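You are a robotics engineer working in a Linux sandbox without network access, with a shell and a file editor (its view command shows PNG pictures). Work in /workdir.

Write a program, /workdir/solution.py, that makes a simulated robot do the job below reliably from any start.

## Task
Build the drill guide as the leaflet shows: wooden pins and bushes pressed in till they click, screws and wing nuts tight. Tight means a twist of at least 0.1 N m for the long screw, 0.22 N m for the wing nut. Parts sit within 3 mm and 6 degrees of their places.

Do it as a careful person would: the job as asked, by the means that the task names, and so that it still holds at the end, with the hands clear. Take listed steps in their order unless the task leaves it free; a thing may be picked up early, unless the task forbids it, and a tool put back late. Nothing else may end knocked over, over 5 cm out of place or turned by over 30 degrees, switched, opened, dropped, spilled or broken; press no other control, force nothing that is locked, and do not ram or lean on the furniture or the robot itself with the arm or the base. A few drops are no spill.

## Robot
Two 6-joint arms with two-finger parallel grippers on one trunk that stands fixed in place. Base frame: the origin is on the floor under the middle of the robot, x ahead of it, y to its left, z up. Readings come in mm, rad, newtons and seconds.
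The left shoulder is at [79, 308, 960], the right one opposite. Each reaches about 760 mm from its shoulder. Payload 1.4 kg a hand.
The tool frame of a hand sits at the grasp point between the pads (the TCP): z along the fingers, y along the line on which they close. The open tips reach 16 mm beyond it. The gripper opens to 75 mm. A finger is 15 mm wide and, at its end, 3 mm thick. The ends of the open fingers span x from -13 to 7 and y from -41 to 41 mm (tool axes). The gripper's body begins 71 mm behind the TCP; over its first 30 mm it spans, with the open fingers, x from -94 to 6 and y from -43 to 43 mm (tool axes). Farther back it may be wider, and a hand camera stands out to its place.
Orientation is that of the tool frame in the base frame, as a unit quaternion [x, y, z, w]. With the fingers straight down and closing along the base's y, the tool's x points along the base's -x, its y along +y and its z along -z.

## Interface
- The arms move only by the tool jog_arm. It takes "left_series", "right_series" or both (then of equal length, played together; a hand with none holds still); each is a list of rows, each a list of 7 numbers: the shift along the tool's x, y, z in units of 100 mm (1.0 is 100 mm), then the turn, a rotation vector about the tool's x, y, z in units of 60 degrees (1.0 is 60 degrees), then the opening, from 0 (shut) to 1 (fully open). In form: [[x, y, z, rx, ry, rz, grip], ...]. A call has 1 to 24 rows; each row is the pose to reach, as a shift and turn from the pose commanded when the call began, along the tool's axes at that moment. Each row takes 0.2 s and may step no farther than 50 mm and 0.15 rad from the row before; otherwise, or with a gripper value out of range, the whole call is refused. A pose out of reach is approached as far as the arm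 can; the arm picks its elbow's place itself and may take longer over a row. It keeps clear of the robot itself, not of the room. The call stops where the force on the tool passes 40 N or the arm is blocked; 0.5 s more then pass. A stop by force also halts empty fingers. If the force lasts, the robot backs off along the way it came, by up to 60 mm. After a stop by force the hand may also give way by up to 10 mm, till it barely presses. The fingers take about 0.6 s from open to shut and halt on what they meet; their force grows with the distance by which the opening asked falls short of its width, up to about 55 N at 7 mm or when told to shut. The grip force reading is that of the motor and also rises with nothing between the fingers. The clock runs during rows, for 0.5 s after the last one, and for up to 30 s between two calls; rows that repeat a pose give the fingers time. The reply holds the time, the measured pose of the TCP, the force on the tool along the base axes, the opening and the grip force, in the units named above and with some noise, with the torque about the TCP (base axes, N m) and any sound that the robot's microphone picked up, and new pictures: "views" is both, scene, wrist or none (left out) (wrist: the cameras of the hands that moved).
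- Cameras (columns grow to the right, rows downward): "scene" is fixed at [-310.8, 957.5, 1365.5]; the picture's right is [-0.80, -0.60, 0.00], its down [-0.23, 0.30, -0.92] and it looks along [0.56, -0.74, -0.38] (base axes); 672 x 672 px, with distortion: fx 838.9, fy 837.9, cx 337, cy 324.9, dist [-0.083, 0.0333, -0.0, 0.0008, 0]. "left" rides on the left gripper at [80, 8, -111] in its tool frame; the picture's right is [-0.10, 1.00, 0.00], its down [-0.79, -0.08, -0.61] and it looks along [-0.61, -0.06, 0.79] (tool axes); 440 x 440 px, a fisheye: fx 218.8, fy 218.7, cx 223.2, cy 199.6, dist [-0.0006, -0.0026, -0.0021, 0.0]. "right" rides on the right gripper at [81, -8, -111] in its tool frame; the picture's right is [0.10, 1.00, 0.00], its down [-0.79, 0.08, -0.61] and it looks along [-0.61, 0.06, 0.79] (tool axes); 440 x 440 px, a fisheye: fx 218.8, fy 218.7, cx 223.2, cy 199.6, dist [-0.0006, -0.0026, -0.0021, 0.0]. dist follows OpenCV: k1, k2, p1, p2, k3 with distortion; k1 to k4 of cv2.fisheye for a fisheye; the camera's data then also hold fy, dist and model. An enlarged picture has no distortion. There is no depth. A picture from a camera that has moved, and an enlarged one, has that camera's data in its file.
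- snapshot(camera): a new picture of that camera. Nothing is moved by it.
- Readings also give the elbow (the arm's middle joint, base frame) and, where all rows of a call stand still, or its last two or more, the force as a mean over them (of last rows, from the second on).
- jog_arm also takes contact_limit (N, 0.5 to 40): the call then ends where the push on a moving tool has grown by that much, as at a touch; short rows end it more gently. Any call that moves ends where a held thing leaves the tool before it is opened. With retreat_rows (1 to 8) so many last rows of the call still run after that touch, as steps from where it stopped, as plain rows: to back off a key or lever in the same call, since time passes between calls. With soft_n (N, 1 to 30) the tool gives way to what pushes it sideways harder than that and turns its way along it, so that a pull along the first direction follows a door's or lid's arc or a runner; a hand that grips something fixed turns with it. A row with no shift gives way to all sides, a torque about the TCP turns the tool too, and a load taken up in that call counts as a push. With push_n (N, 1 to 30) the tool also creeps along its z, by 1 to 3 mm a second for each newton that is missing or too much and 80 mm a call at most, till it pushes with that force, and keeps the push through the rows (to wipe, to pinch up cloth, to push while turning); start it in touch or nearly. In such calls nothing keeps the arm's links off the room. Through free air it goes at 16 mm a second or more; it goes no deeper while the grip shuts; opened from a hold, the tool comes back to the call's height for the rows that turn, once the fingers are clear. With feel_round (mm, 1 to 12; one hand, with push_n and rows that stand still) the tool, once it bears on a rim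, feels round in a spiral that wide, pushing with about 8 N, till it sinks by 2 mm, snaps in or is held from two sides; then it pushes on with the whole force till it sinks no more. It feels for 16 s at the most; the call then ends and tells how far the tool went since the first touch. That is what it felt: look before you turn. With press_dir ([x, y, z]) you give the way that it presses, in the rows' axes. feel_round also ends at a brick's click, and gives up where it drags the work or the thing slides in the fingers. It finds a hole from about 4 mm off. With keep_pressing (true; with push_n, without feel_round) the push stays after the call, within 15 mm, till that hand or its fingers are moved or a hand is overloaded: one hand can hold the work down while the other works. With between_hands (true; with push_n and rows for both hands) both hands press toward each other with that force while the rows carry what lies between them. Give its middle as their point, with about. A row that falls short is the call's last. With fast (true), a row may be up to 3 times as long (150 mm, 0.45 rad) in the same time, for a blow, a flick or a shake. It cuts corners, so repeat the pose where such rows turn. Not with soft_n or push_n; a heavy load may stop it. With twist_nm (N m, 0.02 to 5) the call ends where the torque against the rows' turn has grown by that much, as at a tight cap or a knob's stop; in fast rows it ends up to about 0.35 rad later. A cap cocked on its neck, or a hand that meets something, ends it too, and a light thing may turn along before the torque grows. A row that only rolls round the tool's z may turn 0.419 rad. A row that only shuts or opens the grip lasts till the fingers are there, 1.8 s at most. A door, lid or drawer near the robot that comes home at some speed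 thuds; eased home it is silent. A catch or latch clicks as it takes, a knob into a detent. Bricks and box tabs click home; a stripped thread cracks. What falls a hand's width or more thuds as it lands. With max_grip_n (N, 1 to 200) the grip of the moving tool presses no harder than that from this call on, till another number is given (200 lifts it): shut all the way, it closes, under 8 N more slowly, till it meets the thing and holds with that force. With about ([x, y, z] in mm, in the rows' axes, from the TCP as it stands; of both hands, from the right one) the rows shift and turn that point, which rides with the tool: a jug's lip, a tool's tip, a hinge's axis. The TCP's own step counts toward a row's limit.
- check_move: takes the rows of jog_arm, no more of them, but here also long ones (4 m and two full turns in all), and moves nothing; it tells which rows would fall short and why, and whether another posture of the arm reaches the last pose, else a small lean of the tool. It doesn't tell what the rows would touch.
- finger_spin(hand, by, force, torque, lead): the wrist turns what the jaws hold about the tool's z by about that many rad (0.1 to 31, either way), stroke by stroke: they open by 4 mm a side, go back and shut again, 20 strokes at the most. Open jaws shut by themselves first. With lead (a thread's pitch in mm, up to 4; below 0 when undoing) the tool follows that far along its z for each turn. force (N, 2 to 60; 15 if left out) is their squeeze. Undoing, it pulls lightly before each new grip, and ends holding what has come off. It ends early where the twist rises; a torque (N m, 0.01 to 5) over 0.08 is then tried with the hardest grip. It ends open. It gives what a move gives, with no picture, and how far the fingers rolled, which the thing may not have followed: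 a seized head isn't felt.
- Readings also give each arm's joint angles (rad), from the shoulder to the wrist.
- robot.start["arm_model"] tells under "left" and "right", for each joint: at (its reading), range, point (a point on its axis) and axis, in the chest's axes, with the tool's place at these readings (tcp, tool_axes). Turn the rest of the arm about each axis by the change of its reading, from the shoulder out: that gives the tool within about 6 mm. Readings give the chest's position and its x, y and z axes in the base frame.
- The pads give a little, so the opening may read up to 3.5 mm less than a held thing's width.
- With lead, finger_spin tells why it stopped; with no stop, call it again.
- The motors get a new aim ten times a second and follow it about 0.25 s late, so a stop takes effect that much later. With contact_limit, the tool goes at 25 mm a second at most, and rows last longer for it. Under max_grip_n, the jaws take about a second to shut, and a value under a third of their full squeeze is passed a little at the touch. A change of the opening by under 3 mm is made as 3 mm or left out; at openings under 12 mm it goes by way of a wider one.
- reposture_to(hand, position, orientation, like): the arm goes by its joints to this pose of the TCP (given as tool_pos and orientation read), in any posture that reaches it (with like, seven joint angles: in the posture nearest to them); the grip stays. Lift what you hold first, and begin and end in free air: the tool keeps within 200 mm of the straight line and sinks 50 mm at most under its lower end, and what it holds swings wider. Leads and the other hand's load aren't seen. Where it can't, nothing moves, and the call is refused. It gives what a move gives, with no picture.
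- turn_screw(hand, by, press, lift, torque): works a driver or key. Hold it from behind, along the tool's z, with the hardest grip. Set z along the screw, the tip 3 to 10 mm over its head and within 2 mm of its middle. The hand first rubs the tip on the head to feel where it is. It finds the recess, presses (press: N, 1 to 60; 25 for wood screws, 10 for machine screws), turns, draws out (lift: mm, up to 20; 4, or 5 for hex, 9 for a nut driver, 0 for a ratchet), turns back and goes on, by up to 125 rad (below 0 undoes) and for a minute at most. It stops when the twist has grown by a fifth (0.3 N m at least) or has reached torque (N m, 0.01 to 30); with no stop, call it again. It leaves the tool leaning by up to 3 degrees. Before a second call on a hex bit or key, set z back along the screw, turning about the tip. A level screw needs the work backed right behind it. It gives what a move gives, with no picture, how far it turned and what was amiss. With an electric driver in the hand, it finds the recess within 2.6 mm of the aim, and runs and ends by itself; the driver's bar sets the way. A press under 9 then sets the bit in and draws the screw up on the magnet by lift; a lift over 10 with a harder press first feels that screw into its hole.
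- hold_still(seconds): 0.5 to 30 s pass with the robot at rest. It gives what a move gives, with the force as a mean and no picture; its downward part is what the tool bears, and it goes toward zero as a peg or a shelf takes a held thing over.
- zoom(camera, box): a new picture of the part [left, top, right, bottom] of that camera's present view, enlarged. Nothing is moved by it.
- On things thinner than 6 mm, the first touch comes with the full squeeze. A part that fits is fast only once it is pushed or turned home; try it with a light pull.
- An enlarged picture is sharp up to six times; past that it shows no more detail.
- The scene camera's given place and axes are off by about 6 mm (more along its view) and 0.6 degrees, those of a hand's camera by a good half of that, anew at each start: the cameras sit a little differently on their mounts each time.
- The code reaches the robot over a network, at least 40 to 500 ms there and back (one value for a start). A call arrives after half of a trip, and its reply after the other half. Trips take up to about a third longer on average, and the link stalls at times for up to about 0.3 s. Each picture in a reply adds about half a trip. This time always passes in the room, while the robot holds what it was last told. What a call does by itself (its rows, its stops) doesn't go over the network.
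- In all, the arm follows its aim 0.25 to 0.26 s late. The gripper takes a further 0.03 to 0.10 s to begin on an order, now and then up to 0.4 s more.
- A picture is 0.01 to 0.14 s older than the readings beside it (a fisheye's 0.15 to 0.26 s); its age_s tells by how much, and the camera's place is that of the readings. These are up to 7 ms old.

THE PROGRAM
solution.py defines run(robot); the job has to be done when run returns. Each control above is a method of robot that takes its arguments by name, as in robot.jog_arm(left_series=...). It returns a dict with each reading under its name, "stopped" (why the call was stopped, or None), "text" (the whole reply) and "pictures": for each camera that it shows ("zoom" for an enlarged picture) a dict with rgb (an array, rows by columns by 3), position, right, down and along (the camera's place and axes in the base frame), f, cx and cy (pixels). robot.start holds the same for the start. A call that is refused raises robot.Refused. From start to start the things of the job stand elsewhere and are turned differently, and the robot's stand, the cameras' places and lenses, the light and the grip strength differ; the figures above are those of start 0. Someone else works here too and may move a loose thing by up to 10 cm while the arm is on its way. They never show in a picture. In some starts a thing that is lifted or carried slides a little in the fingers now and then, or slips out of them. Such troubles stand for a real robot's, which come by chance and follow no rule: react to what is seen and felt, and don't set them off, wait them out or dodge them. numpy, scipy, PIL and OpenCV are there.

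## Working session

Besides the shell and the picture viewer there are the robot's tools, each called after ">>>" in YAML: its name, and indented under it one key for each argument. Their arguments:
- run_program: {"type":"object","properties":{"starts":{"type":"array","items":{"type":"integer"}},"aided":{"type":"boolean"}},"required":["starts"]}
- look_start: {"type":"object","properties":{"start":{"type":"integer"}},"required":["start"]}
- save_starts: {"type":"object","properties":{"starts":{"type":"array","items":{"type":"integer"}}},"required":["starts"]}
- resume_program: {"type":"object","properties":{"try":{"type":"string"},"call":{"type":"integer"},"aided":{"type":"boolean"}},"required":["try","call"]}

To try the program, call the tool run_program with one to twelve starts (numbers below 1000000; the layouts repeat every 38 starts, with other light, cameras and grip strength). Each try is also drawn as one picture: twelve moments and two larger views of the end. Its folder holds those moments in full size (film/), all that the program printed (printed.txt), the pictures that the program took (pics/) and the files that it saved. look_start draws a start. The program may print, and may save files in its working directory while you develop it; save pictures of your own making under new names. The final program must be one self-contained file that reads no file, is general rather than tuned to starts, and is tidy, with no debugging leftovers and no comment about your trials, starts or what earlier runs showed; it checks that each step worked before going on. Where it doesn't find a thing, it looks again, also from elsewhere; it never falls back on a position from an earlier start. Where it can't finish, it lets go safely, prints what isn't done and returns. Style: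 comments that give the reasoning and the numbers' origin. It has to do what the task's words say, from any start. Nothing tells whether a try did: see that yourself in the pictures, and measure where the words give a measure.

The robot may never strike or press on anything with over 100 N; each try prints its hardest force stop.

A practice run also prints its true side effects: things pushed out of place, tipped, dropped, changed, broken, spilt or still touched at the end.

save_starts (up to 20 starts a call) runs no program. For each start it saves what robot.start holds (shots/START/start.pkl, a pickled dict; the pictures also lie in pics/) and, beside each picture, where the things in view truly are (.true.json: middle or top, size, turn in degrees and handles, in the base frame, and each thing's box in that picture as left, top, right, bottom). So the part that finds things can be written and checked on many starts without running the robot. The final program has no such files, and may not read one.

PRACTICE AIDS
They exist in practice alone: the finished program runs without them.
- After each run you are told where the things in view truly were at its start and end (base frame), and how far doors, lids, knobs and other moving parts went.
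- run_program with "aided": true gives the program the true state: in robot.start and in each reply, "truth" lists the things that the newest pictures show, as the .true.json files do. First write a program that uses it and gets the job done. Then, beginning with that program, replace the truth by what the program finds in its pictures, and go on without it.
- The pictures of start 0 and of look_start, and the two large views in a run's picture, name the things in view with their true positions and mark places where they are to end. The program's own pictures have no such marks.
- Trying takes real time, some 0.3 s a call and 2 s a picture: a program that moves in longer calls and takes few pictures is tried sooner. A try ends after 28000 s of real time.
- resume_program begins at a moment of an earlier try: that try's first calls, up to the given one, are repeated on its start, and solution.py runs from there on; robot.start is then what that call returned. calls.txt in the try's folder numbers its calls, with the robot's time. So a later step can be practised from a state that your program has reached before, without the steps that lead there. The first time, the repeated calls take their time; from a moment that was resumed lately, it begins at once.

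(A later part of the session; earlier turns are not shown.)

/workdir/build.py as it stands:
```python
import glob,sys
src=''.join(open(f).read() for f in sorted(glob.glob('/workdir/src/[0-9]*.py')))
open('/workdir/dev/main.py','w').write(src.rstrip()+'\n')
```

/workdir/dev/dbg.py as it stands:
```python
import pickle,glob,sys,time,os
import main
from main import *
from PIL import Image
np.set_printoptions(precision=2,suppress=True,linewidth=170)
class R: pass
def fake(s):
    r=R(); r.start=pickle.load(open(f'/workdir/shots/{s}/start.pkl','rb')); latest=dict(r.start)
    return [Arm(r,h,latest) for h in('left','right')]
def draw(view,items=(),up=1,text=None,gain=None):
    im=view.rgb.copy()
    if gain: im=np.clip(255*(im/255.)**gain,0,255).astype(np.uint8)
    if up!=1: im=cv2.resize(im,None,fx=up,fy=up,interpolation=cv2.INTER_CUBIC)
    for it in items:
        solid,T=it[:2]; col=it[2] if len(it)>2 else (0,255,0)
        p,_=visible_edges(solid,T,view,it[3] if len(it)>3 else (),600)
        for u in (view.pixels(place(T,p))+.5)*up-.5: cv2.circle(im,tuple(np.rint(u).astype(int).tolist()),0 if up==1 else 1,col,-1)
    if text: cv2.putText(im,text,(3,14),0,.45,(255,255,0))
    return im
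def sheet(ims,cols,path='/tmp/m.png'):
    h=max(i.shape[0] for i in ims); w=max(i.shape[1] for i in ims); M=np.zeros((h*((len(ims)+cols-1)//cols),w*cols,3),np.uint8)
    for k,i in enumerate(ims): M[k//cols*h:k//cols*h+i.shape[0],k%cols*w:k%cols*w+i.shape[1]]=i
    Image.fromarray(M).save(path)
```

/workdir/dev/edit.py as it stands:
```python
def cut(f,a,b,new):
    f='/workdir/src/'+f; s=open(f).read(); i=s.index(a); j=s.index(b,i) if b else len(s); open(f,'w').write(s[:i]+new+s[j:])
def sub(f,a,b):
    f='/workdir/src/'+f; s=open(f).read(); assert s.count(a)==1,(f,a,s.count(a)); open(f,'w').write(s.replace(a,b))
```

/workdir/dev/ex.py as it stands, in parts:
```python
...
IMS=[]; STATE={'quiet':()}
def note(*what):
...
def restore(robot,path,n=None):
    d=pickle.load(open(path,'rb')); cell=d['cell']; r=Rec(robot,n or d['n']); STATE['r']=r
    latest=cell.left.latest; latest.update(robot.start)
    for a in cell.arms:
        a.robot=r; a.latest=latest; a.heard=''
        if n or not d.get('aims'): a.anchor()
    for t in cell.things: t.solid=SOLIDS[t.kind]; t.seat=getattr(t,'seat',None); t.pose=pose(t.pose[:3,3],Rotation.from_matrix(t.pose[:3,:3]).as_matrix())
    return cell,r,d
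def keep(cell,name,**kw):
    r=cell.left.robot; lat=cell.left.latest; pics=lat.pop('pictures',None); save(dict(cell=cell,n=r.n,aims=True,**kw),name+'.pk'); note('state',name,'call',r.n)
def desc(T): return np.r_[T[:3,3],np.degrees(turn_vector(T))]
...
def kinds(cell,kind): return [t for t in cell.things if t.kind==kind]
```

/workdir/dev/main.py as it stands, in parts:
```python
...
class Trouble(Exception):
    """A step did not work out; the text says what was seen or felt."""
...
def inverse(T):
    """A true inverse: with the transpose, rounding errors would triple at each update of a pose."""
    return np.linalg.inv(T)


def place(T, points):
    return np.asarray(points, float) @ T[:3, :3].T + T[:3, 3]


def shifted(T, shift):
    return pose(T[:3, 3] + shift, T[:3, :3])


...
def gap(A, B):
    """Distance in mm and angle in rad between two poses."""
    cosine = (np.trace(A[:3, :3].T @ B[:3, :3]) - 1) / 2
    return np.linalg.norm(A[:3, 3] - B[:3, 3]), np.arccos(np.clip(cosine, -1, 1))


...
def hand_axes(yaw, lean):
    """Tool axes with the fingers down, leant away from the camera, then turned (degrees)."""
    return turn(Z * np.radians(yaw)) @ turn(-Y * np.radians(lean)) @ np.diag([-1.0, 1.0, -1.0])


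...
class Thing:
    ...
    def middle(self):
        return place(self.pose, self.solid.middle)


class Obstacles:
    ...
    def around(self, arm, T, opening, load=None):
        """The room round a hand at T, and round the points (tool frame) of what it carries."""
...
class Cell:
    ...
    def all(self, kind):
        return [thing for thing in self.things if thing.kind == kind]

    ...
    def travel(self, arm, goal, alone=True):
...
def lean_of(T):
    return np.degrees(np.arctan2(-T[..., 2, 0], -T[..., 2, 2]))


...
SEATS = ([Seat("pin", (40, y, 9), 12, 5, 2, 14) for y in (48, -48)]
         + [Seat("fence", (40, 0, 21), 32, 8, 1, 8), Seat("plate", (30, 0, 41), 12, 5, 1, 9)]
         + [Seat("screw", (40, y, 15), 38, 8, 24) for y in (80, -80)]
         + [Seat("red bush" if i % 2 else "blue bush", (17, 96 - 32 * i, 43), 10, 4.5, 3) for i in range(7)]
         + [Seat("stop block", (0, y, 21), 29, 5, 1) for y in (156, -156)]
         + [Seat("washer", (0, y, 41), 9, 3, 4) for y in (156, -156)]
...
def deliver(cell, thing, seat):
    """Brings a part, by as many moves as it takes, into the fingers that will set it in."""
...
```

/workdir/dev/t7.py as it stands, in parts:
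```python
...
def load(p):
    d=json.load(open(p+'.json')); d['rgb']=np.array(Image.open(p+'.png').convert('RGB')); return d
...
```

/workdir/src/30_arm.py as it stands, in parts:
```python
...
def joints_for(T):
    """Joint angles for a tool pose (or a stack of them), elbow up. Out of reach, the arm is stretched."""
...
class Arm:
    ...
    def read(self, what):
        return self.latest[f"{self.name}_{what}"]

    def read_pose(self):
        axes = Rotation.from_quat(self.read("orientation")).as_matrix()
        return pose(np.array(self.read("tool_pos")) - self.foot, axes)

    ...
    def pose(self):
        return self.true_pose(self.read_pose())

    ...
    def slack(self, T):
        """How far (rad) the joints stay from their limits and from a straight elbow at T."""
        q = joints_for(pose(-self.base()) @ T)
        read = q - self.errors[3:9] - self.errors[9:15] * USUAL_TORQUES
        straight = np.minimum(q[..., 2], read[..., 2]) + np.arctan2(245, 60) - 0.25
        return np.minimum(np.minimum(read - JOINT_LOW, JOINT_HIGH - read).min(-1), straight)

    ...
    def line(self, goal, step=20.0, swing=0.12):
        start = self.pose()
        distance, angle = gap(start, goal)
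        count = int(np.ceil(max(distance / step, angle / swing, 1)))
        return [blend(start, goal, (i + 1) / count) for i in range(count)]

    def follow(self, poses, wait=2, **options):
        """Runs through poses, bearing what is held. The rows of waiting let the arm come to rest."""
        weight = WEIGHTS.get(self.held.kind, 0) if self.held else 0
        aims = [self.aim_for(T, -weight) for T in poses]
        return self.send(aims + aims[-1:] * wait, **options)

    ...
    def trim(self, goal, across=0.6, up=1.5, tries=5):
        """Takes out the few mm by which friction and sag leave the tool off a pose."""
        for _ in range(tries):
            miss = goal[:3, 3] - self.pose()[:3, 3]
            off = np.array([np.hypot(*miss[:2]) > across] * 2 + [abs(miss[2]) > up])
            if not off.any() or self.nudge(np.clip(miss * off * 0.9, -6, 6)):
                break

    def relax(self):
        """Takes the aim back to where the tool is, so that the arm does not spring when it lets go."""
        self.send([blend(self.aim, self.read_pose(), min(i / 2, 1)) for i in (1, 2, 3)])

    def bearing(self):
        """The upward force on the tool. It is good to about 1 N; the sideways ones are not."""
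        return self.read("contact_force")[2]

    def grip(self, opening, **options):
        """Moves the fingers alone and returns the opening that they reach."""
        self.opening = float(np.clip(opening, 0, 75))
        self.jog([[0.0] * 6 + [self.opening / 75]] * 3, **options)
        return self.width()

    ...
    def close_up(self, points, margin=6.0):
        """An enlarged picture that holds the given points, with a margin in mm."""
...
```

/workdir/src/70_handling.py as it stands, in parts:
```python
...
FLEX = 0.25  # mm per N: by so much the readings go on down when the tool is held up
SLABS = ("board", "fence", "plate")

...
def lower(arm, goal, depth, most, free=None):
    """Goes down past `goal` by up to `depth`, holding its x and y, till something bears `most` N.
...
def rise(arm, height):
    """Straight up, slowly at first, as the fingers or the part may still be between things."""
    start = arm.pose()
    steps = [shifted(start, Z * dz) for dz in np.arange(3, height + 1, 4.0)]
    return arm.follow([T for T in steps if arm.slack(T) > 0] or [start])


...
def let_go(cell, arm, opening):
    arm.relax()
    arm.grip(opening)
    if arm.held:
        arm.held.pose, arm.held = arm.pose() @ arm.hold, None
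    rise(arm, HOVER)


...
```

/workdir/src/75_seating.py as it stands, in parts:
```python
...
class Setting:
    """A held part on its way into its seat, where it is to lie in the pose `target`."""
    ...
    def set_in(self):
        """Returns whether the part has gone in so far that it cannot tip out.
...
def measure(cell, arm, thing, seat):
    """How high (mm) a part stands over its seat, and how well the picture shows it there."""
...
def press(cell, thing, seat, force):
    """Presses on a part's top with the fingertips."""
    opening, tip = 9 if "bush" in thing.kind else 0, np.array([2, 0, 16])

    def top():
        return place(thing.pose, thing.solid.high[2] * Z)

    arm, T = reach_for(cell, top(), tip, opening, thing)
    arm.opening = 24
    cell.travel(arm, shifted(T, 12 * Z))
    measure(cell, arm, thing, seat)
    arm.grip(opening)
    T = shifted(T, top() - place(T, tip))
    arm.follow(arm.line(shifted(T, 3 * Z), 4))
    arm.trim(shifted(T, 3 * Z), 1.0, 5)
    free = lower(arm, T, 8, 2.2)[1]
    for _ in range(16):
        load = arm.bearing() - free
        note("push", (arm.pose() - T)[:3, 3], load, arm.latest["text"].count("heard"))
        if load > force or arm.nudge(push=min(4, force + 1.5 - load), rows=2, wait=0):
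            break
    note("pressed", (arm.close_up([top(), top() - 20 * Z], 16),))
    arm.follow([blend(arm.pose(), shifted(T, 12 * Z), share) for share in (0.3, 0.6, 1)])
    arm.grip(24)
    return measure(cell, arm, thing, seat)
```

>>> resume_program:
  try: "041_start1"
  call: 483

```text
start 1: the program ran to its end; ended at 1271 s after 306 calls; force stops 0; side effects: none; picture: runs/047_start1/film.png
truly, at the start (base frame, mm): guide fence middle [355.0, -112.0, 752.0], turned -90.0 degrees; bush plate middle [285.0, -112.0, 748.0], turned -90.0 degrees; stop block middle [263.0, -304.0, 752.0], turned 74.0 degrees; wide washer middle [375.0, -362.0, 753.0], turned -90.0 degrees; stop block middle [256.0, -367.0, 752.0], turned 109.0 degrees; wide washer middle [375.0, -422.0, 753.0], turned -90.0 degrees; index pin middle [286.0, 70.0, 762.0], turned 119.0 degrees; blue drill bush middle [235.0, 220.0, 752.0], turned -147.0 degrees; red drill bush middle [265.0, 158.0, 752.0], turned 107.0 degrees; blue drill bush middle [332.0, 207.0, 753.0], turned -84.0 degrees; red drill bush middle [465.0, 236.0, 752.0], turned 31.0 degrees; blue drill bush middle [237.0, 305.0, 752.0], turned 131.0 degrees; red drill bush middle [379.0, 158.0, 752.0], turned 106.0 degrees; blue drill bush middle [230.0, 162.0, 752.0], turned 78.0 degrees; locating pin middle [425.0, 288.0, 764.0], turned -90.0 degrees; long screw middle [260.0, 34.0, 746.0], turned -19.0 degrees
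truly, at the end (base frame, mm): guide fence middle [509.0, -112.0, 773.0], turned -90.0 degrees; bush plate middle [499.0, -112.0, 789.0], turned -90.0 degrees; stop block middle [263.0, -304.0, 752.0], turned 74.0 degrees; wide washer middle [375.0, -362.0, 753.0], turned -90.0 degrees; stop block middle [256.0, -367.0, 752.0], turned 109.0 degrees; wide washer middle [375.0, -422.0, 753.0], turned -90.0 degrees; index pin middle [293.0, 92.0, 750.0], turned 150.0 degrees; blue drill bush middle [235.0, 220.0, 752.0], turned -147.0 degrees; red drill bush middle [265.0, 158.0, 752.0], turned 107.0 degrees; blue drill bush middle [335.0, 208.0, 751.0], turned -90.0 degrees; red drill bush middle [465.0, 236.0, 752.0], turned 31.0 degrees; blue drill bush middle [237.0, 305.0, 752.0], turned 131.0 degrees; red drill bush middle [379.0, 158.0, 752.0], turned 106.0 degrees; blue drill bush middle [230.0, 162.0, 752.0], turned 78.0 degrees; locating pin middle [509.0, -160.0, 773.0], turned 5.0 degrees; long screw middle [509.0, -32.0, 783.0], turned -89.0 degrees
one
[583] 3 [0.8 0.  2.8] 9.20 F -1.10 Tz 0.01 0.03 dq [-5.6  3.4  6.2 -7.5 10.6 -0.1] [0.  0.8 3. ] None
[587] pic #11
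[596] 4 [0.4 0.4 2.7] 9.20 F -1.10 Tz 0.02 0.04 dq [-0.5  2.2  9.3 -7.7  2.2 11.8] [ 0.6 -0.3  3.3] None
[608] 5 [0.3 0.1 2.8] 9.60 F -3.00 Tz 0.01 0.04 dq [ -1.6  -1.3  15.8 -11.7   6.7  10.9] [ 1.3 -0.4  3.3] None
[612] pic #12
[621] 6 [0.6 0.6 2.8] 9.20 F -3.10 Tz 0.00 0.04 dq [-1.6  2.   9.3 -5.5  6.3 12.9] [ 1.1 -0.4  3.2] None
[633] 7 [ 0.2 -0.1  2.8] 9.20 F 2.10 Tz 0.01 0.06 dq [-1.1  1.6  9.9 -7.7  5.3  8.7] [ 0.9 -0.4  3.2] None
[637] pic #13
[646] 8 [1.5 0.  2.9] 9.20 F -5.80 Tz 0.03 0.00 dq [-2.   4.   6.2 -4.4  9.4  8.2] [ 0.9 -0.7  3.3] None
[658] 9 [0.3 0.5 2.9] 9.20 F -2.20 Tz 0.00 0.05 dq [-0.5  3.3  6.5 -2.3  7.3 14.2] [ 1.3 -1.1  3.1] None
[662] pic #14
[671] 10 [1.3 0.7 3. ] 9.60 F -0.60 Tz 0.03 0.03 dq [ -2.2  -1.7  15.5 -13.9   7.2  10.1] [ 0.6 -0.3  3.1] None
[683] 11 [0.6 0.4 2.8] 9.60 F -1.30 Tz 0.01 0.01 dq [  0.7   1.5  12.3 -11.1   3.7  13. ] [ 0.8 -1.1  3.7] None
[687] pic #15
[696] 12 [ 1.  -0.1  3. ] 9.20 F 1.40 Tz -0.02 0.09 dq [ -1.3  -1.9  16.6 -14.7   7.1  11. ] [ 0.8 -0.7  3.3] None
[708] 13 [1.3 0.5 2.8] 9.20 F 2.10 Tz 0.02 0.07 dq [ -3.3  -1.9  17.6 -18.9   4.9  10.5] [-0.1  0.4  3.5] None
[712] pic #16
[721] 14 [1.9 0.8 2.9] 9.20 F -2.90 Tz 0.03 0.05 dq [ -4.   -1.4  16.5 -17.5  10.3  12.8] [-0.1 -0.2  3.4] None
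[733] 15 [1.6 0.2 2.8] 8.90 F -0.80 Tz 0.01 0.01 dq [0. 0. 0. 0. 0. 0.] [ 0.3 -1.   3.9] stopped in row 11 (right hand): the torque grew by the amount asked; the commanded pose is now the measured one
[737] pic #17
[746] 16 [1.2 0.  3.1] 8.90 F -4.80 Tz -0.01 0.01 dq [0. 0. 0. 0. 0. 0.] [ 0.3 -1.4  3.7] stopped in row 3 (right hand): the torque grew by the amount asked; the commanded pose is now the measured one
[758] 17 [1.2 0.3 3.1] 8.90 F -3.60 Tz 0.04 0.01 dq [0. 0. 0. 0. 0. 0.] [ 0.  -2.1  3.6] stopped in row 3 (right hand): the torque grew by the amount asked; the commanded pose is now the measured one
[762] pic #18
[771] 18 [ 0.9 -0.4  2.9] 8.90 F -3.00 Tz -0.01 0.02 dq [0. 0. 0. 0. 0. 0.] [ 0.1 -1.8  3.6] stopped in row 3 (right hand): the torque grew by the amount asked; the commanded pose is now the measured one
[783] 19 [0.8 0.1 3.1] 8.90 F 0.60 Tz -0.01 -0.02 dq [0. 0. 0. 0. 0. 0.] [ 0.3 -2.2  3.8] stopped in row 3 (right hand): the torque grew by the amount asked; the commanded pose is now the measured one
[787] pic #19
[787] state c5 call 787
[789] high 0.46 [-0.6  0.1 -1.6] #21
```

```bash
cd /workdir && head -12 runs/047_start1/printed.txt | cut -c1-200; grep -n "^73[0-9]\|^74[0-6]" runs/047_start1/log.txt | cut -c1-330
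```

```text
[483] plan screw [571.9 191.5 746.5] 83 [(6.4, 'r', 45, True)]
[498] grip 3.30 6 [-3.4 -1.2 -0.4] [-0.2 -0.3  0.1]
[499] lean -38.47 [ -9.6   0.   33.6  -0.  141.5   0. ]
[499] state a5 call 499
[510] felt 1.90 3.90
[518] hop [ 1.5 -0.5 -1.1] 0.47
[526] hop [  0.9   0.2 -10. ] 9.42
[530] pushed [  0.5  -0.6 -12.4] 10.66 #7
[530] set True
[533] state b5 call 533
[120, 110, 100, 90, 80, 70, 60, 50, 40, 30, 20, 10, 0, -10, -20, -30, -40, -50, -60, -70, -80, -90]
[536] high 0.40 [-0.1  0.1  4.5] #9
318:730 jog_arm r n=3 [0.8, 1.1, 1.0, -0.2, 0.1, 0.1, 20.0] {} -> t=1162.1 p=[509.2, -189.1, 813.2] F=[1.7, 0.1, 3.4] T=[-0.05, 0.05, -0.01] w=19.8/0.0 {"right joints allow a turn about the tool's z of": [3.316, -0.873], 'stops so far': '1, the hardest at 40 N'}
319:731 jog_arm r n=3 [0.0, 0.0, 0.0, 0.0, 0.0, 0.0, 0.0] {} -> t=1163.5 p=[507.3, -189.8, 813.5] F=[-3.3, -0.6, 2.2] T=[-0.07, 0.04, 0.01] w=8.9/54.6 {"right joints allow a turn about the tool's z of": [3.316, -0.873], 'stops so far': '1, the hardest at 40 N'}
320:732 jog_arm r n=24 [-4.8, -7.6, -5.6, 21.1, -2.3, 117.9, 0.0] {'twist_nm': 0.1} -> t=1168.3 p=[508.2, -188.6, 814.6] F=[0.8, 0.9, -0.8] T=[-0.01, -0.06, -0.05] w=8.9/55.6 {'stopped': 'stopped in row 11 (right hand): the torque grew by the amount asked; the commanded pose is now the measured one', "right joints allow a turn a
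321:733 reposture_to r n=0  {'hand': 'right', 'position': [508.2, -188.6, 814.6], 'orientation': [-0.291, 0.95, 0.031, 0.104], 'like': [0.25, 0.826, 0.0, 1.307, 0.801, 1.499, -0.339]} -> t=1169.2 p=[508.0, -188.5, 814.5] F=[0.8, -1.0, 2.6] T=[0.0, 0.08, 0.01] w=8.9/55.1 {'stops so far': '1, the hardest at 40 N'}
323:734 jog_arm r n=3 [0.0, 0.0, 0.0, 0.0, 0.0, 0.0, 20.0] {} -> t=1170.6 p=[507.8, -188.5, 814.5] F=[0.2, 0.2, -0.1] T=[0.05, 0.01, 0.04] w=19.8/0.1 {"right joints allow a turn about the tool's z of": [2.443, -1.745], 'stops so far': '1, the hardest at 40 N'}
324:735 jog_arm r n=24 [0.8, 0.5, 0.9, 3.2, -0.2, 19.6, 20.0] {} -> t=1176.0 p=[507.5, -189.8, 814.4] F=[2.8, 0.9, -0.6] T=[-0.04, 0.0, -0.07] w=19.8/0.0 {"right joints allow a turn about the tool's z of": [2.094, -2.094], 'stops so far': '1, the hardest at 40 N'}
325:736 jog_arm r n=15 [0.4, -1.0, 0.2, -11.3, 0.3, -63.9, 20.0] {} -> t=1179.7 p=[509.3, -188.0, 814.2] F=[0.5, 0.4, 0.2] T=[0.05, 0.01, -0.03] w=19.8/0.0 {"right joints allow a turn about the tool's z of": [3.316, -0.873], 'stops so far': '1, the hardest at 40 N'}
326:737 zoom r
328:738 jog_arm r n=3 [0.3, 0.0, 1.5, -0.0, 0.0, 0.0, 20.0] {} -> t=1181.1 p=[509.3, -187.4, 814.3] F=[5.5, 0.7, -1.5] T=[0.04, -0.04, -0.03] w=19.8/0.0 {"right joints allow a turn about the tool's z of": [3.316, -0.873], 'stops so far': '1, the hardest at 40 N'}
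329:739 jog_arm r n=3 [2.2, 1.1, 1.6, -0.2, 0.4, 0.2, 20.0] {} -> t=1182.4 p=[509.2, -188.3, 814.1] F=[2.4, 0.6, -0.7] T=[0.0, 0.04, 0.0] w=19.8/0.0 {"right joints allow a turn about the tool's z of": [3.316, -0.873], 'stops so far': '1, the hardest at 40 N'}
330:740 jog_arm r n=3 [1.4, 1.2, 1.6, -0.2, 0.2, 0.1, 20.0] {} -> t=1183.6 p=[509.0, -188.8, 813.8] F=[-1.5, -0.1, 2.1] T=[0.05, 0.0, -0.02] w=19.8/0.1 {"right joints allow a turn about the tool's z of": [3.316, -0.873], 'stops so far': '1, the hardest at 40 N'}
331:741 jog_arm r n=3 [1.0, 1.1, 1.4, -0.2, 0.1, 0.1, 20.0] {} -> t=1184.8 p=[509.0, -189.0, 813.8] F=[2.4, 1.5, 2.2] T=[-0.01, 0.06, 0.0] w=19.8/0.1 {"right joints allow a turn about the tool's z of": [3.316, -0.873], 'stops so far': '1, the hardest at 40 N'}
332:742 jog_arm r n=3 [0.8, 1.1, 1.5, -0.2, 0.1, 0.1, 20.0] {} -> t=1186.1 p=[508.8, -189.2, 813.7] F=[-2.9, -0.5, 2.2] T=[0.0, 0.04, 0.0] w=19.8/0.0 {"right joints allow a turn about the tool's z of": [3.316, -0.873], 'stops so far': '1, the hardest at 40 N'}
333:743 jog_arm r n=3 [0.6, 1.0, 1.4, -0.2, 0.1, 0.1, 20.0] {} -> t=1187.3 p=[508.9, -189.3, 813.6] F=[0.6, 0.9, 3.5] T=[0.04, 0.04, -0.04] w=20.1/0.3 {"right joints allow a turn about the tool's z of": [3.316, -0.873], 'stops so far': '1, the hardest at 40 N'}
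334:744 jog_arm r n=3 [0.0, 0.0, 0.0, 0.0, 0.0, 0.0, 0.0] {} -> t=1188.7 p=[507.5, -190.1, 813.6] F=[1.2, 0.3, 3.9] T=[0.05, 0.03, -0.01] w=8.9/55.0 {"right joints allow a turn about the tool's z of": [3.316, -0.873], 'stops so far': '1, the hardest at 40 N'}
335:745 jog_arm r n=24 [-7.6, -5.7, -6.7, 20.4, -2.2, 117.9, 0.0] {'twist_nm': 0.1} -> t=1189.8 p=[507.7, -189.0, 814.2] F=[0.3, 0.7, 3.4] T=[0.04, 0.01, -0.02] w=8.9/55.3 {'stopped': 'stopped in row 3 (right hand): the torque grew by the amount asked; the commanded pose is now the measured one', "right joints allow a turn about
336:746 reposture_to r n=0  {'hand': 'right', 'position': [507.7, -189.0, 814.2], 'orientation': [-0.614, 0.782, 0.052, 0.093], 'like': [0.264, 0.813, 0.0, 1.326, 0.869, 1.401, -1.056]} -> t=1190.7 p=[507.6, -189.3, 814.1] F=[0.3, -0.8, -1.3] T=[0.05, -0.01, 0.01] w=8.9/54.8 {'stops so far': '1, the hardest at 40 N'}
```

View /workdir/runs/047_start1/m.png

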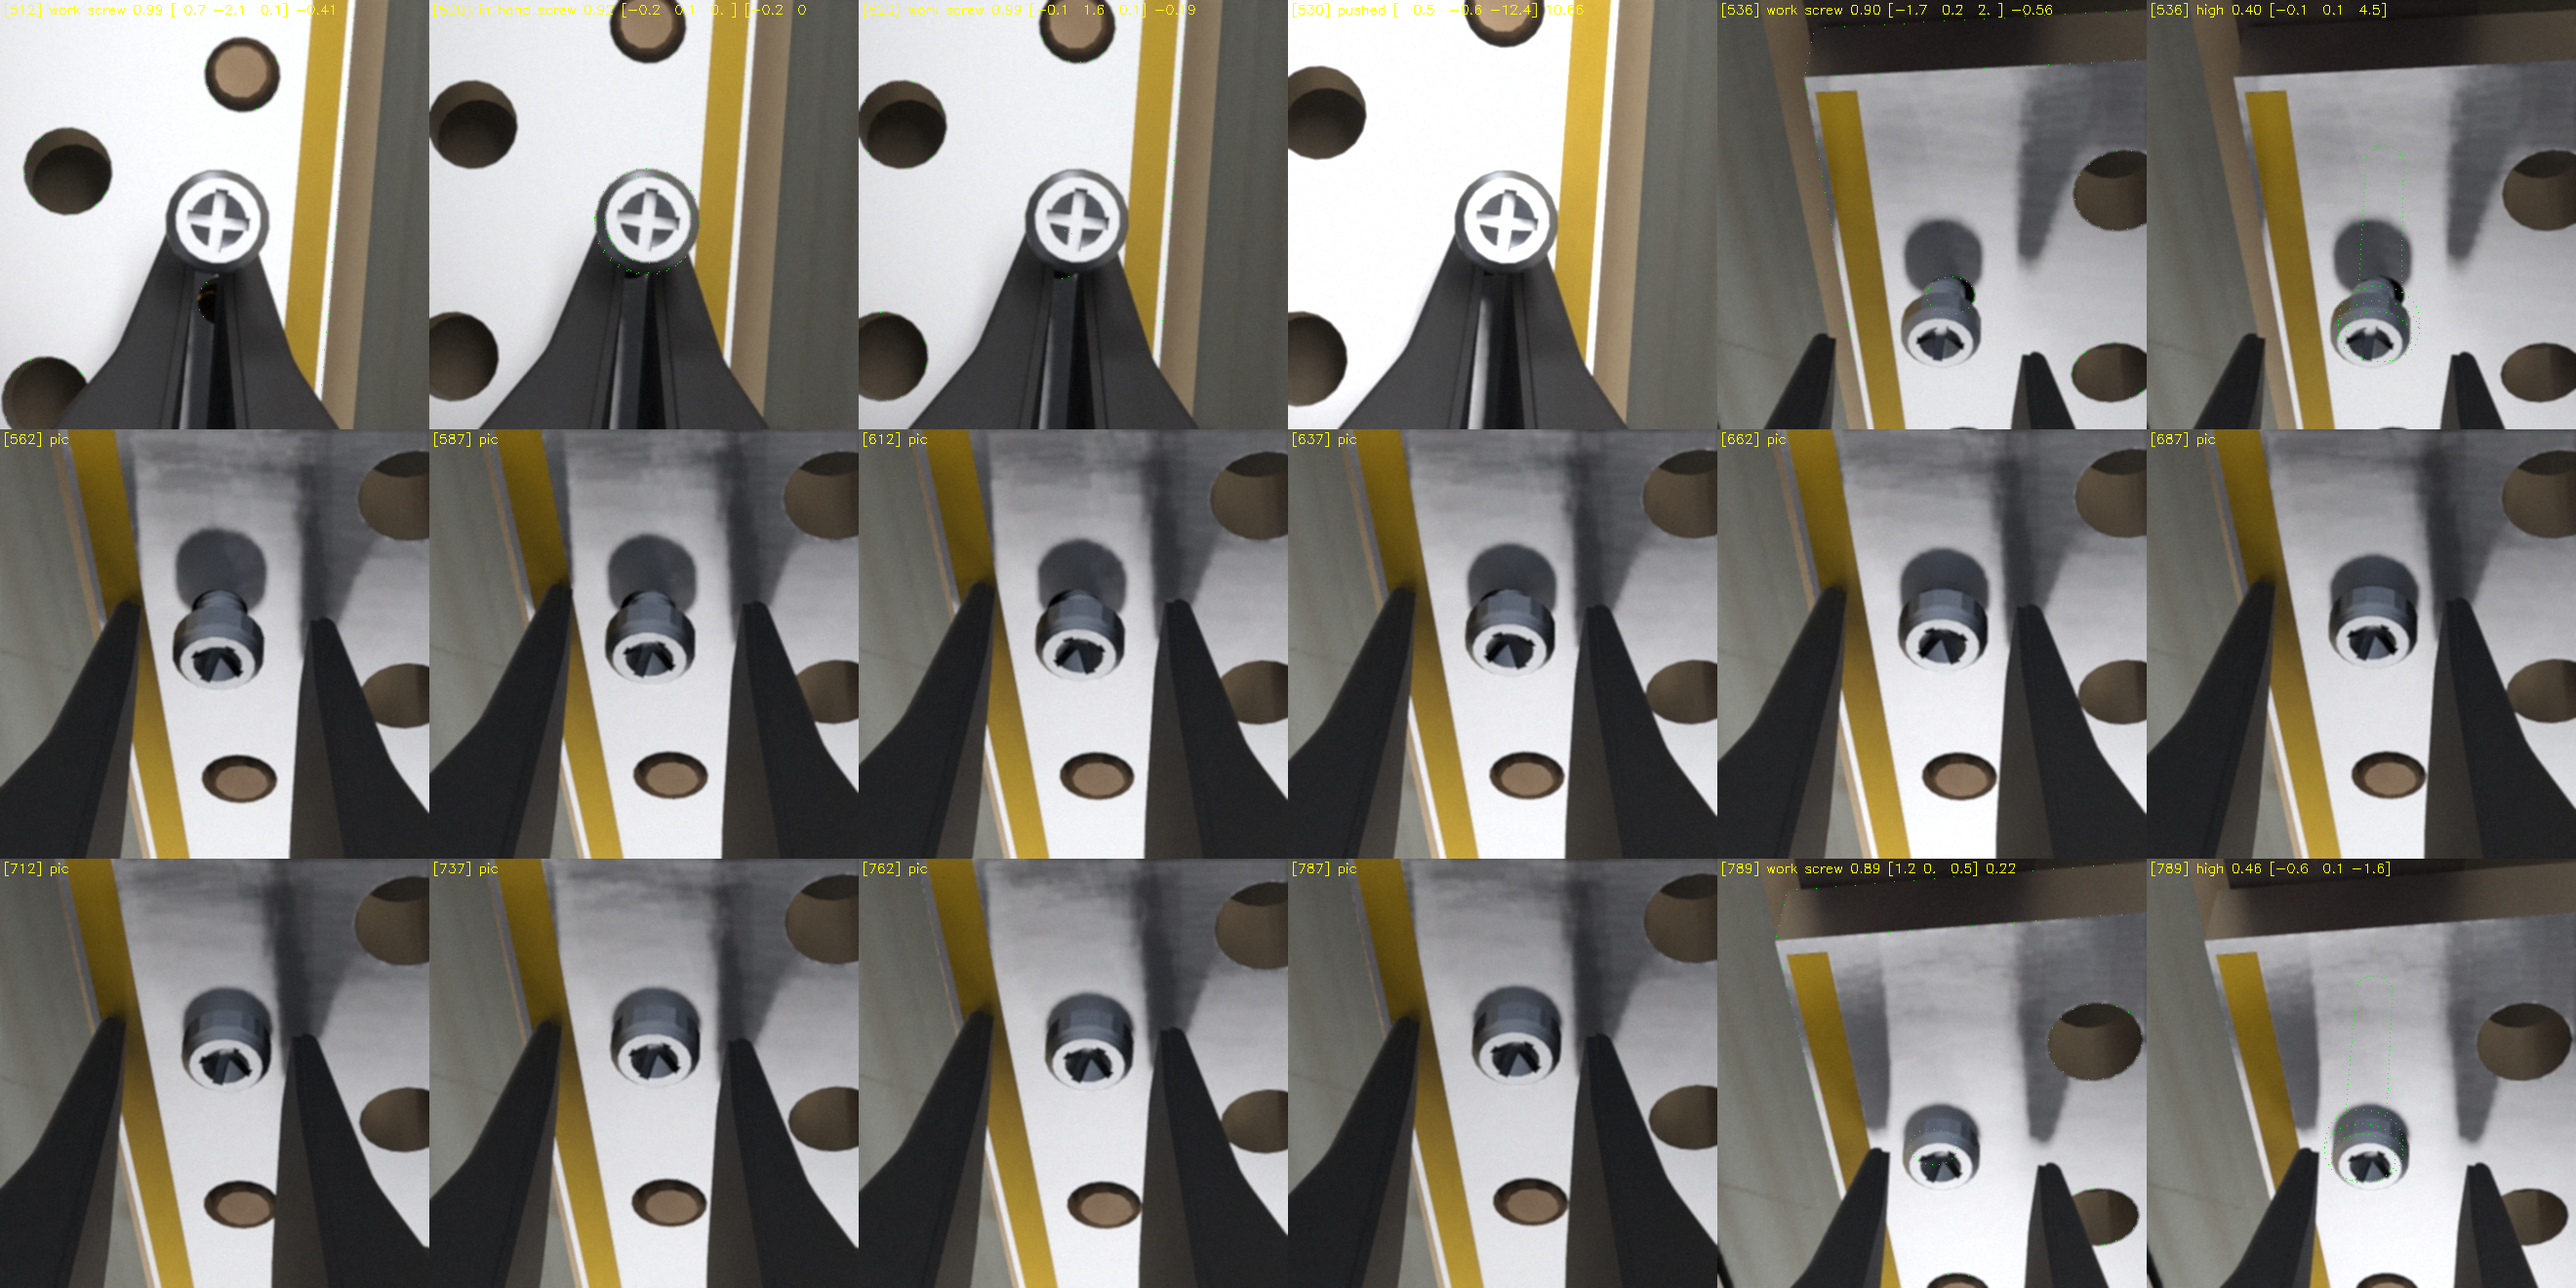

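```bash
cd /workdir && grep -h -A6 '"long screw"' shots/1/pics/*left*.true.json | tr -d ' \n' | head -c 600; cat > solution.py <<'EOF'
import sys; sys.path.insert(0,'/workdir/dev')
from ex import *
STATE['quiet']=('lower','slide','push','in hand','work','look'); STATE['views']=True
def run(robot):
  try:
    cell,r,d=restore(robot,'/workdir/runs/047_start1/c5.pk'); board=kinds(cell,'board')[0]
    seat=SEATS[5]; t=[t for t in kinds(cell,'screw') if t.middle[1]<-112][0]; arm=cell.right
    pad=np.array([2,0,16.]); lean=10
    def tool(yaw,h): R=hand_axes(yaw,lean); return pose(place(t.pose,(0,0,0))*(1,1,0)+Z*(board.pose[2,3]+53+h)-R@pad,R)
    def st():
        dq=joints_for(arm.aim)-joints_for(arm.read_pose()); return dq*1000,np.array(arm.read('ft_torque'))*100,np.array(arm.read('contact_force'))
    for shut in (20,0):
        arm.follow(arm.line(tool(80,1.5),5)); arm.trim(tool(80,2.5),.8,1); arm.grip(shut)
        for y in (78,76,73,70,66,60,50,40,30):
            arm.follow(arm.line(tool(y,1.5),5,.05),wait=3); note(shut,y,*st())
        arm.relax(); arm.grip(20); arm.follow(arm.line(tool(80,3),5)); note('pic',(arm.close_up(place(t.pose,t.solid.corners[-40:]),8),))
    for tw in (.14,.18,.22,.26,.32,.4):
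        arm.follow(arm.line(tool(80,1.5),5)); arm.trim(tool(80,2.5),.8,1); arm.grip(0)
        note(tw,arm.follow([tool(y,1.5) for y in range(76,10,-4)],twist_nm=tw))
        arm.relax(); arm.grip(20); arm.follow(arm.line(tool(80,3),5))
    note('pic',(arm.close_up(place(t.pose,t.solid.corners[-40:]),8),))
  finally: sheet(IMS[-18:],3,'m.png')
EOF
```

```text
{"time_s":0.0,"things":[{"name":"guidefence","centre":[355.0,-112.0,752.0],"size":[360.0,30.0,20.0],"yaw":-90.0,"tilt":0,"foot_top_z":[742.0,762.0],"box":[-15,156,69,192]},{"name":"bushplate","centre":[285.0,-112.0,748.0],"size":[228.0,50.0,12.0],"yaw":-90.0,"tilt":0,"foot_top_z":[742.0,754.0],"box":[-18,125,41,171]},{"name":"stopblock","centre":[263.0,-304.0,752.0],"size":[36.0,49.0,20.0],"yaw":74.0,"tilt":0,"foot_top_z":[742.0,762.0],"box":[-21,155,-16,168]},{"name":"widewasher","centre":[375.0,-362.0,753.0],"size":[24.0,24.0,2.0],"yaw":-90.0,"tilt":0,"foot_top_z":[752.0,754.0],"box":[-18,18
```

>>> resume_program:
  try: "047_start1"
  call: 787

```text
start 1: the program ran to its end; ended at 1428 s after 90 calls; force stops 0; side effects: none; picture: runs/048_start1/film.png
truly, at the start (base frame, mm): guide fence middle [355.0, -112.0, 752.0], turned -90.0 degrees; bush plate middle [285.0, -112.0, 748.0], turned -90.0 degrees; stop block middle [263.0, -304.0, 752.0], turned 74.0 degrees; wide washer middle [375.0, -362.0, 753.0], turned -90.0 degrees; stop block middle [256.0, -367.0, 752.0], turned 109.0 degrees; wide washer middle [375.0, -422.0, 753.0], turned -90.0 degrees; index pin middle [286.0, 70.0, 762.0], turned 119.0 degrees; blue drill bush middle [235.0, 220.0, 752.0], turned -147.0 degrees; red drill bush middle [265.0, 158.0, 752.0], turned 107.0 degrees; blue drill bush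 middle [332.0, 207.0, 753.0], turned -84.0 degrees; red drill bush middle [465.0, 236.0, 752.0], turned 31.0 degrees; blue drill bush middle [237.0, 305.0, 752.0], turned 131.0 degrees; red drill bush middle [379.0, 158.0, 752.0], turned 106.0 degrees; blue drill bush middle [230.0, 162.0, 752.0], turned 78.0 degrees; locating pin middle [425.0, 288.0, 764.0], turned -90.0 degrees; long screw middle [260.0, 34.0, 746.0], turned -19.0 degrees
truly, at the end (base frame, mm): guide fence middle [508.0, -112.0, 773.0], turned -90.0 degrees; bush plate middle [499.0, -112.0, 789.0], turned -90.0 degrees; stop block middle [263.0, -304.0, 752.0], turned 74.0 degrees; wide washer middle [375.0, -362.0, 753.0], turned -90.0 degrees; wide washer middle [375.0, -422.0, 753.0], turned -90.0 degrees; index pin middle [293.0, 92.0, 750.0], turned 150.0 degrees; blue drill bush middle [235.0, 220.0, 752.0], turned -147.0 degrees; red drill bush middle [265.0, 158.0, 752.0], turned 107.0 degrees; blue drill bush middle [335.0, 208.0, 751.0], turned -90.0 degrees; red drill bush middle [465.0, 236.0, 752.0], turned 31.0 degrees; blue drill bush middle [237.0, 305.0, 752.0], turned 131.0 degrees; red drill bush middle [379.0, 158.0, 752.0], turned 106.0 degrees; blue drill bush middle [230.0, 162.0, 752.0], turned 78.0 degrees; locating pin middle [509.0, -160.0, 773.0], turned 5.0 degrees; long screw middle [509.0, -32.0, 783.0], turned -89.0 degrees; wing nut middle [476.0, -490.0, 750.0], turned 9.0 degrees
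[795] 20 78 [  0.4   3.6   2.2 -12.5  -0.4   9.2] [6. 4. 3.] [-1.4 -0.7  0.3]
[796] 20 76 [  0.6   2.2   4.2 -12.5   0.3   2.9] [-5.  6.  5.] [ 1.7 -0.5  1. ]
[797] 20 73 [-0.7  2.6  4.5 -9.7  0.5  3.4] [3. 6. 0.] [1.9 0.8 0.2]
[798] 20 70 [  0.6   2.3   3.  -11.    0.7   5.4] [3. 6. 4.] [-3.6 -0.5  1.1]
[799] 20 66 [ -1.    2.4   3.8 -10.    4.8   5.8] [0. 4. 6.] [2.  0.3 1.4]
[800] 20 60 [ 0.5  5.8 -2.  -6.4  4.8  4.8] [-3.  2.  4.] [ 1.5 -0.2  1.1]
[801] 20 50 [-0.9  6.5 -2.9 -6.9 -3.1  7.4] [0. 1. 5.] [-2.  -0.3 -0.1]
[802] 20 40 [-3.   3.6  2.5 -7.8 -0.9  4.3] [1. 4. 4.] [-0.5 -0.2  0.5]
[803] 20 30 [-5.5  5.4 -1.1 -3.5  2.9  2. ] [-1.  5.  5.] [0.3 0.6 0.5]
[807] pic #0
[814] 0 78 [ 1.8  7.9 -5.1 -1.6  2.8  7.4] [0. 7. 9.] [ 1.7 -0.7  1.6]
[815] 0 76 [ 1.4  8.  -5.5 -1.5  3.  10.5] [-2.  2. 12.] [-1.1  1.3  2.8]
[816] 0 73 [ 1.8  8.  -5.1 -3.4  2.5 15.9] [-12.   1.   7.] [0.8 0.4 3.5]
[817] 0 70 [ 1.9  5.4  0.2 -8.6  3.3 11.2] [ 0. -1.  9.] [ 0.5 -1.7  0. ]
[818] 0 66 [ -0.2   4.9   0.5 -10.1   3.9  16.7] [ 4.  4. 12.] [-1.9 -1.8  2.1]
[819] 0 60 [-1.1  6.  -2.5 -7.5  8.7 12.6] [ 1. -4. 10.] [-1.1 -0.8 -0.3]
[820] 0 50 [ -0.3   4.2   1.6 -13.2   9.5  11.2] [-2. -4.  8.] [ 0.3 -0.2  0.5]
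[821] 0 40 [ -1.5   2.4   4.7 -16.3   9.5   6.4] [0. 9. 9.] [ 1.8 -0.1  0.5]
[822] 0 30 [ -0.2   4.3   1.9 -11.8   5.6   9.7] [ 3.  0. 12.] [ 0.5 -0.3  2.4]
[826] pic #1
[834] 0.14 stopped in row 5 (right hand): the torque grew by the amount asked; the commanded pose is now the measured one
[843] 0.18 None
[854] 0.22 None
[860] 0.26 None
[867] 0.32 None
[873] 0.40 None
[877] pic #2
```

```bash
cd /workdir && grep -ho "w=[0-9.]*/[0-9.]*" runs/014_start*/log.txt runs/03[3-4]*/log.txt | sed 's/.*\///' | sort -n | tail -3; for s in 0 1 2 3 4 5 6 7 8 9; do python - <<EOF
import json,glob
for f in glob.glob('/workdir/shots/$s/pics/*.true.json'):
    for t in json.load(open(f))['things']:
        if t['name'] in('long screw','wing nut'): print(t['name'],t['size'],t['tilt'],t['foot_top_z'])
EOF
done | sort | uniq -c | sort -rn | head
cat > src/78_turning.py <<'EOF'
# ======================================================================================
# Turning screws and nuts
# ======================================================================================

STEP = 8  # degrees of a stroke per row, just under the most that a row may turn


def stroke_for(cell, thing, centre, opening, span):
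    """The arm and the tool poses of an easy clockwise stroke of the fingertips round a point.

    The more the hand leans, the farther it reaches, but the less of its pads is on the part.
    """
    obstacles, best = cell.obstacles(thing), (-np.inf, None, None)
    for arm, lean in itertools.product(cell.arms, (10, 16, 22, 28)):
        tools = np.array([pose(centre - R @ TIP, R) for R in (hand_axes(yaw, lean) for yaw in range(200, -200, -STEP))])
        slacks = arm.slack(tools)
        free = [slack > 0.08 and obstacles.around(arm, shifted(T, 3 * Z), opening) > 0.2 for T, slack in zip(tools, slacks)]
        for first in range(len(tools)):
            count = min((free[first:] + [False]).index(False), span // STEP + 1)
            worth = count - lean + 10 * min(slacks[first:first + count].min(initial=1), 0.3)
            if count > 5 and worth > best[0]:
                best = worth, arm, tools[first:first + count]
    if best[1] is None:
        raise Trouble(f"no hand can turn the {thing.kind}")
    return best[1:]


def tighten_screw(cell, thing, seat):
    """Turns a screw by its head, with the fingertips on the plate, till it will go no farther.

    The pads slip on the head at about 0.14 N m. That is over the twist that is asked and
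    does the thread no harm, so the screw is tight once strokes meet 0.1 N m from their start.
    """
    under_head = place(cell.all("board")[0].pose @ seat.local, 38 * Z)
    arm, tools = stroke_for(cell, thing, under_head, 20, 160)
    arm.opening = 24
    cell.travel(arm, shifted(tools[0], 20 * Z))
    height, _ = measure(cell, arm, thing, seat)
    tools = pose(place(cell.all("board")[0].pose @ seat.local, 38 * Z) - under_head) @ tools
    arm.opening = 20
    arm.follow(arm.line(shifted(tools[0], 7 * Z), 5))
    arm.trim(shifted(tools[0], 7 * Z), up=4)
    tools = pose(-Z * lower(arm, tools[0], 5, 1.8)[0]) @ tools
    pressed, turned, stops = pose(-1.5 * Z) @ tools, 0, 0
    while stops < 3 and turned < 9 * 360:
        width = arm.grip(0)
        stopped = arm.follow(pressed[1:], wait=0, twist_nm=0.1)
        reached = int(np.argmin([gap(arm.pose(), T)[1] for T in tools]))
        note("stroke", turned, width, reached, (arm.pose() - tools[reached])[:3, 3], arm.bearing(), bool(stopped))
        turned, stops = turned + STEP * reached, (stops + 1 if stopped else 0)
        if stopped:
            arm.follow(pressed[reached:reached + 4])
        arm.grip(20)
        arm.follow(pressed[reached::-1])
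        if arm.pose()[2, 3] > tools[0][2, 3] + 1:
            lower(arm, tools[0], 0.5, 1.8)
    rise(arm, 20)
    return stops >= 3 and measure(cell, arm, thing, seat)[0] < 2


EOF
cat > /tmp/e.py <<'EOF'
import sys; sys.path.insert(0,'/workdir/dev')
from edit import *
sub('70_handling.py','SLABS = (','TIP = np.array([2.0, 0, 16])  # in the tool\'s frame: what touches first at a usual lean\nSLABS = (')
sub('75_seating.py','''    opening, tip = 9 if "bush" in thing.kind else 0, np.array([2, 0, 16])''','''    opening, tip = 9 if "bush" in thing.kind else 0, TIP''')
EOF
python /tmp/e.py; python build.py
cat > solution.py <<'EOF'
import sys; sys.path.insert(0,'/workdir/dev')
from ex import *
STATE['quiet']=('lower','slide','push','in hand','work','look','stroke'); STATE['views']=True
def run(robot):
  try:
    cell,r,d=restore(robot,'/workdir/runs/047_start1/c5.pk'); board=kinds(cell,'board')[0]
    rise(cell.right,25)
    s1=[t for t in kinds(cell,'screw') if t.middle[1]>-112][0]
    note('tight',tighten_screw(cell,s1,SEATS[4])); keep(cell,'d5')
    for i in range(6,13):
        seat=SEATS[i]; t=[t for t in kinds(cell,seat.kind) if not t.seat][0]
        g,target=deliver(cell,t,seat); arm=g.arm; note('lean',lean_of(target@inverse(arm.hold)),desc(arm.hold)); keep(cell,f'a{i}',g=g,target=target)
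        ok=Setting(cell,arm,seat,target).set_in(); note('set',ok)
        if not ok: return
        let_go(cell,arm,g.width+12); t.seat=seat; t.pose=board.pose@seat.local
        keep(cell,f'b{i}'); note('press',press(cell,t,seat,30)); keep(cell,f'c{i}')
  finally: sheet(IMS[-18:],6,'m.png')
EOF
```

```text
55.7
55.8
56.1
     27 long screw [11.0, 11.0, 42.0] 85 [738.0, 754.0]
      3 long screw [11.0, 11.0, 42.0] 90 [737.0, 751.0]
```

>>> resume_program:
  try: "047_start1"
  call: 787

```text
start 1: the program crashed; ended at 1530 s after 88 calls; force stops 0; side effects: none; picture: runs/049_start1/film.png
truly, at the start (base frame, mm): guide fence middle [355.0, -112.0, 752.0], turned -90.0 degrees; bush plate middle [285.0, -112.0, 748.0], turned -90.0 degrees; stop block middle [263.0, -304.0, 752.0], turned 74.0 degrees; wide washer middle [375.0, -362.0, 753.0], turned -90.0 degrees; stop block middle [256.0, -367.0, 752.0], turned 109.0 degrees; wide washer middle [375.0, -422.0, 753.0], turned -90.0 degrees; index pin middle [286.0, 70.0, 762.0], turned 119.0 degrees; blue drill bush middle [235.0, 220.0, 752.0], turned -147.0 degrees; red drill bush middle [265.0, 158.0, 752.0], turned 107.0 degrees; blue drill bush middle [332.0, 207.0, 753.0], turned -84.0 degrees; red drill bush middle [465.0, 236.0, 752.0], turned 31.0 degrees; blue drill bush middle [237.0, 305.0, 752.0], turned 131.0 degrees; red drill bush middle [379.0, 158.0, 752.0], turned 106.0 degrees; blue drill bush middle [230.0, 162.0, 752.0], turned 78.0 degrees; locating pin middle [425.0, 288.0, 764.0], turned -90.0 degrees; long screw middle [260.0, 34.0, 746.0], turned -19.0 degrees
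truly, at the end (base frame, mm): guide fence middle [508.0, -112.0, 773.0], turned -90.0 degrees; bush plate middle [498.0, -112.0, 789.0], turned -90.0 degrees; stop block middle [263.0, -304.0, 752.0], turned 74.0 degrees; wide washer middle [375.0, -362.0, 753.0], turned -90.0 degrees; stop block middle [256.0, -367.0, 752.0], turned 109.0 degrees; wide washer middle [375.0, -422.0, 753.0], turned -90.0 degrees; index pin middle [293.0, 92.0, 750.0], turned 150.0 degrees; blue drill bush middle [235.0, 220.0, 752.0], turned -147.0 degrees; red drill bush middle [265.0, 158.0, 752.0], turned 107.0 degrees; blue drill bush middle [335.0, 208.0, 751.0], turned -90.0 degrees; red drill bush middle [465.0, 236.0, 752.0], turned 31.0 degrees; blue drill bush middle [237.0, 305.0, 752.0], turned 131.0 degrees; red drill bush middle [379.0, 158.0, 752.0], turned 106.0 degrees; blue drill bush middle [230.0, 162.0, 752.0], turned 78.0 degrees; long screw middle [509.0, -32.0, 778.0], turned 55.0 degrees; wing nut middle [476.0, -490.0, 750.0], turned 9.0 degrees
[790] high 0.83 [0.4 0.1 4.4] #1
[871] high 0.82 [ 0.7 -0.2 -1. ] #3
[871] tight True
[871] state d5 call 871
[871] plan blue bush [336.4 306.3 753.9] 7 [(0.5, 'l', 9, True)]
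[875] plan blue bush [337.5 301.8 755.2] 0 [(0.9, 'l', 21, True)]
Traceback (most recent call last):
  File "solution.py", line 12, in run
    g,target=deliver(cell,t,seat); arm=g.arm; note('lean',lean_of(target@inverse(arm.hold)),desc(arm.hold)); keep(cell,f'a{i}',g=g,target=target)
             ~~~~~~~^^^^^^^^^^^^^
  File "/workdir/dev/main.py", line 1994, in deliver
    if take(cell, thing, grasp):
       ~~~~^^^^^^^^^^^^^^^^^^^^
  File "/workdir/dev/main.py", line 1584, in take
    cell.travel(arm, shifted(grasp.pose, HOVER * Z))
    ~~~~~~~~~~~^^^^^^^^^^^^^^^^^^^^^^^^^^^^^^^^^^^^^
  File "/workdir/dev/main.py", line 985, in travel
    stopped = arm.follow(self.route(arm, arm.pose(), goal))
                         ~~~~~~~~~~^^^^^^^^^^^^^^^^^^^^^^^
  File "/workdir/dev/main.py", line 979, in route
    raise Trouble(f"no free way for the {arm.name} hand")
main.Trouble: no free way for the left hand
```

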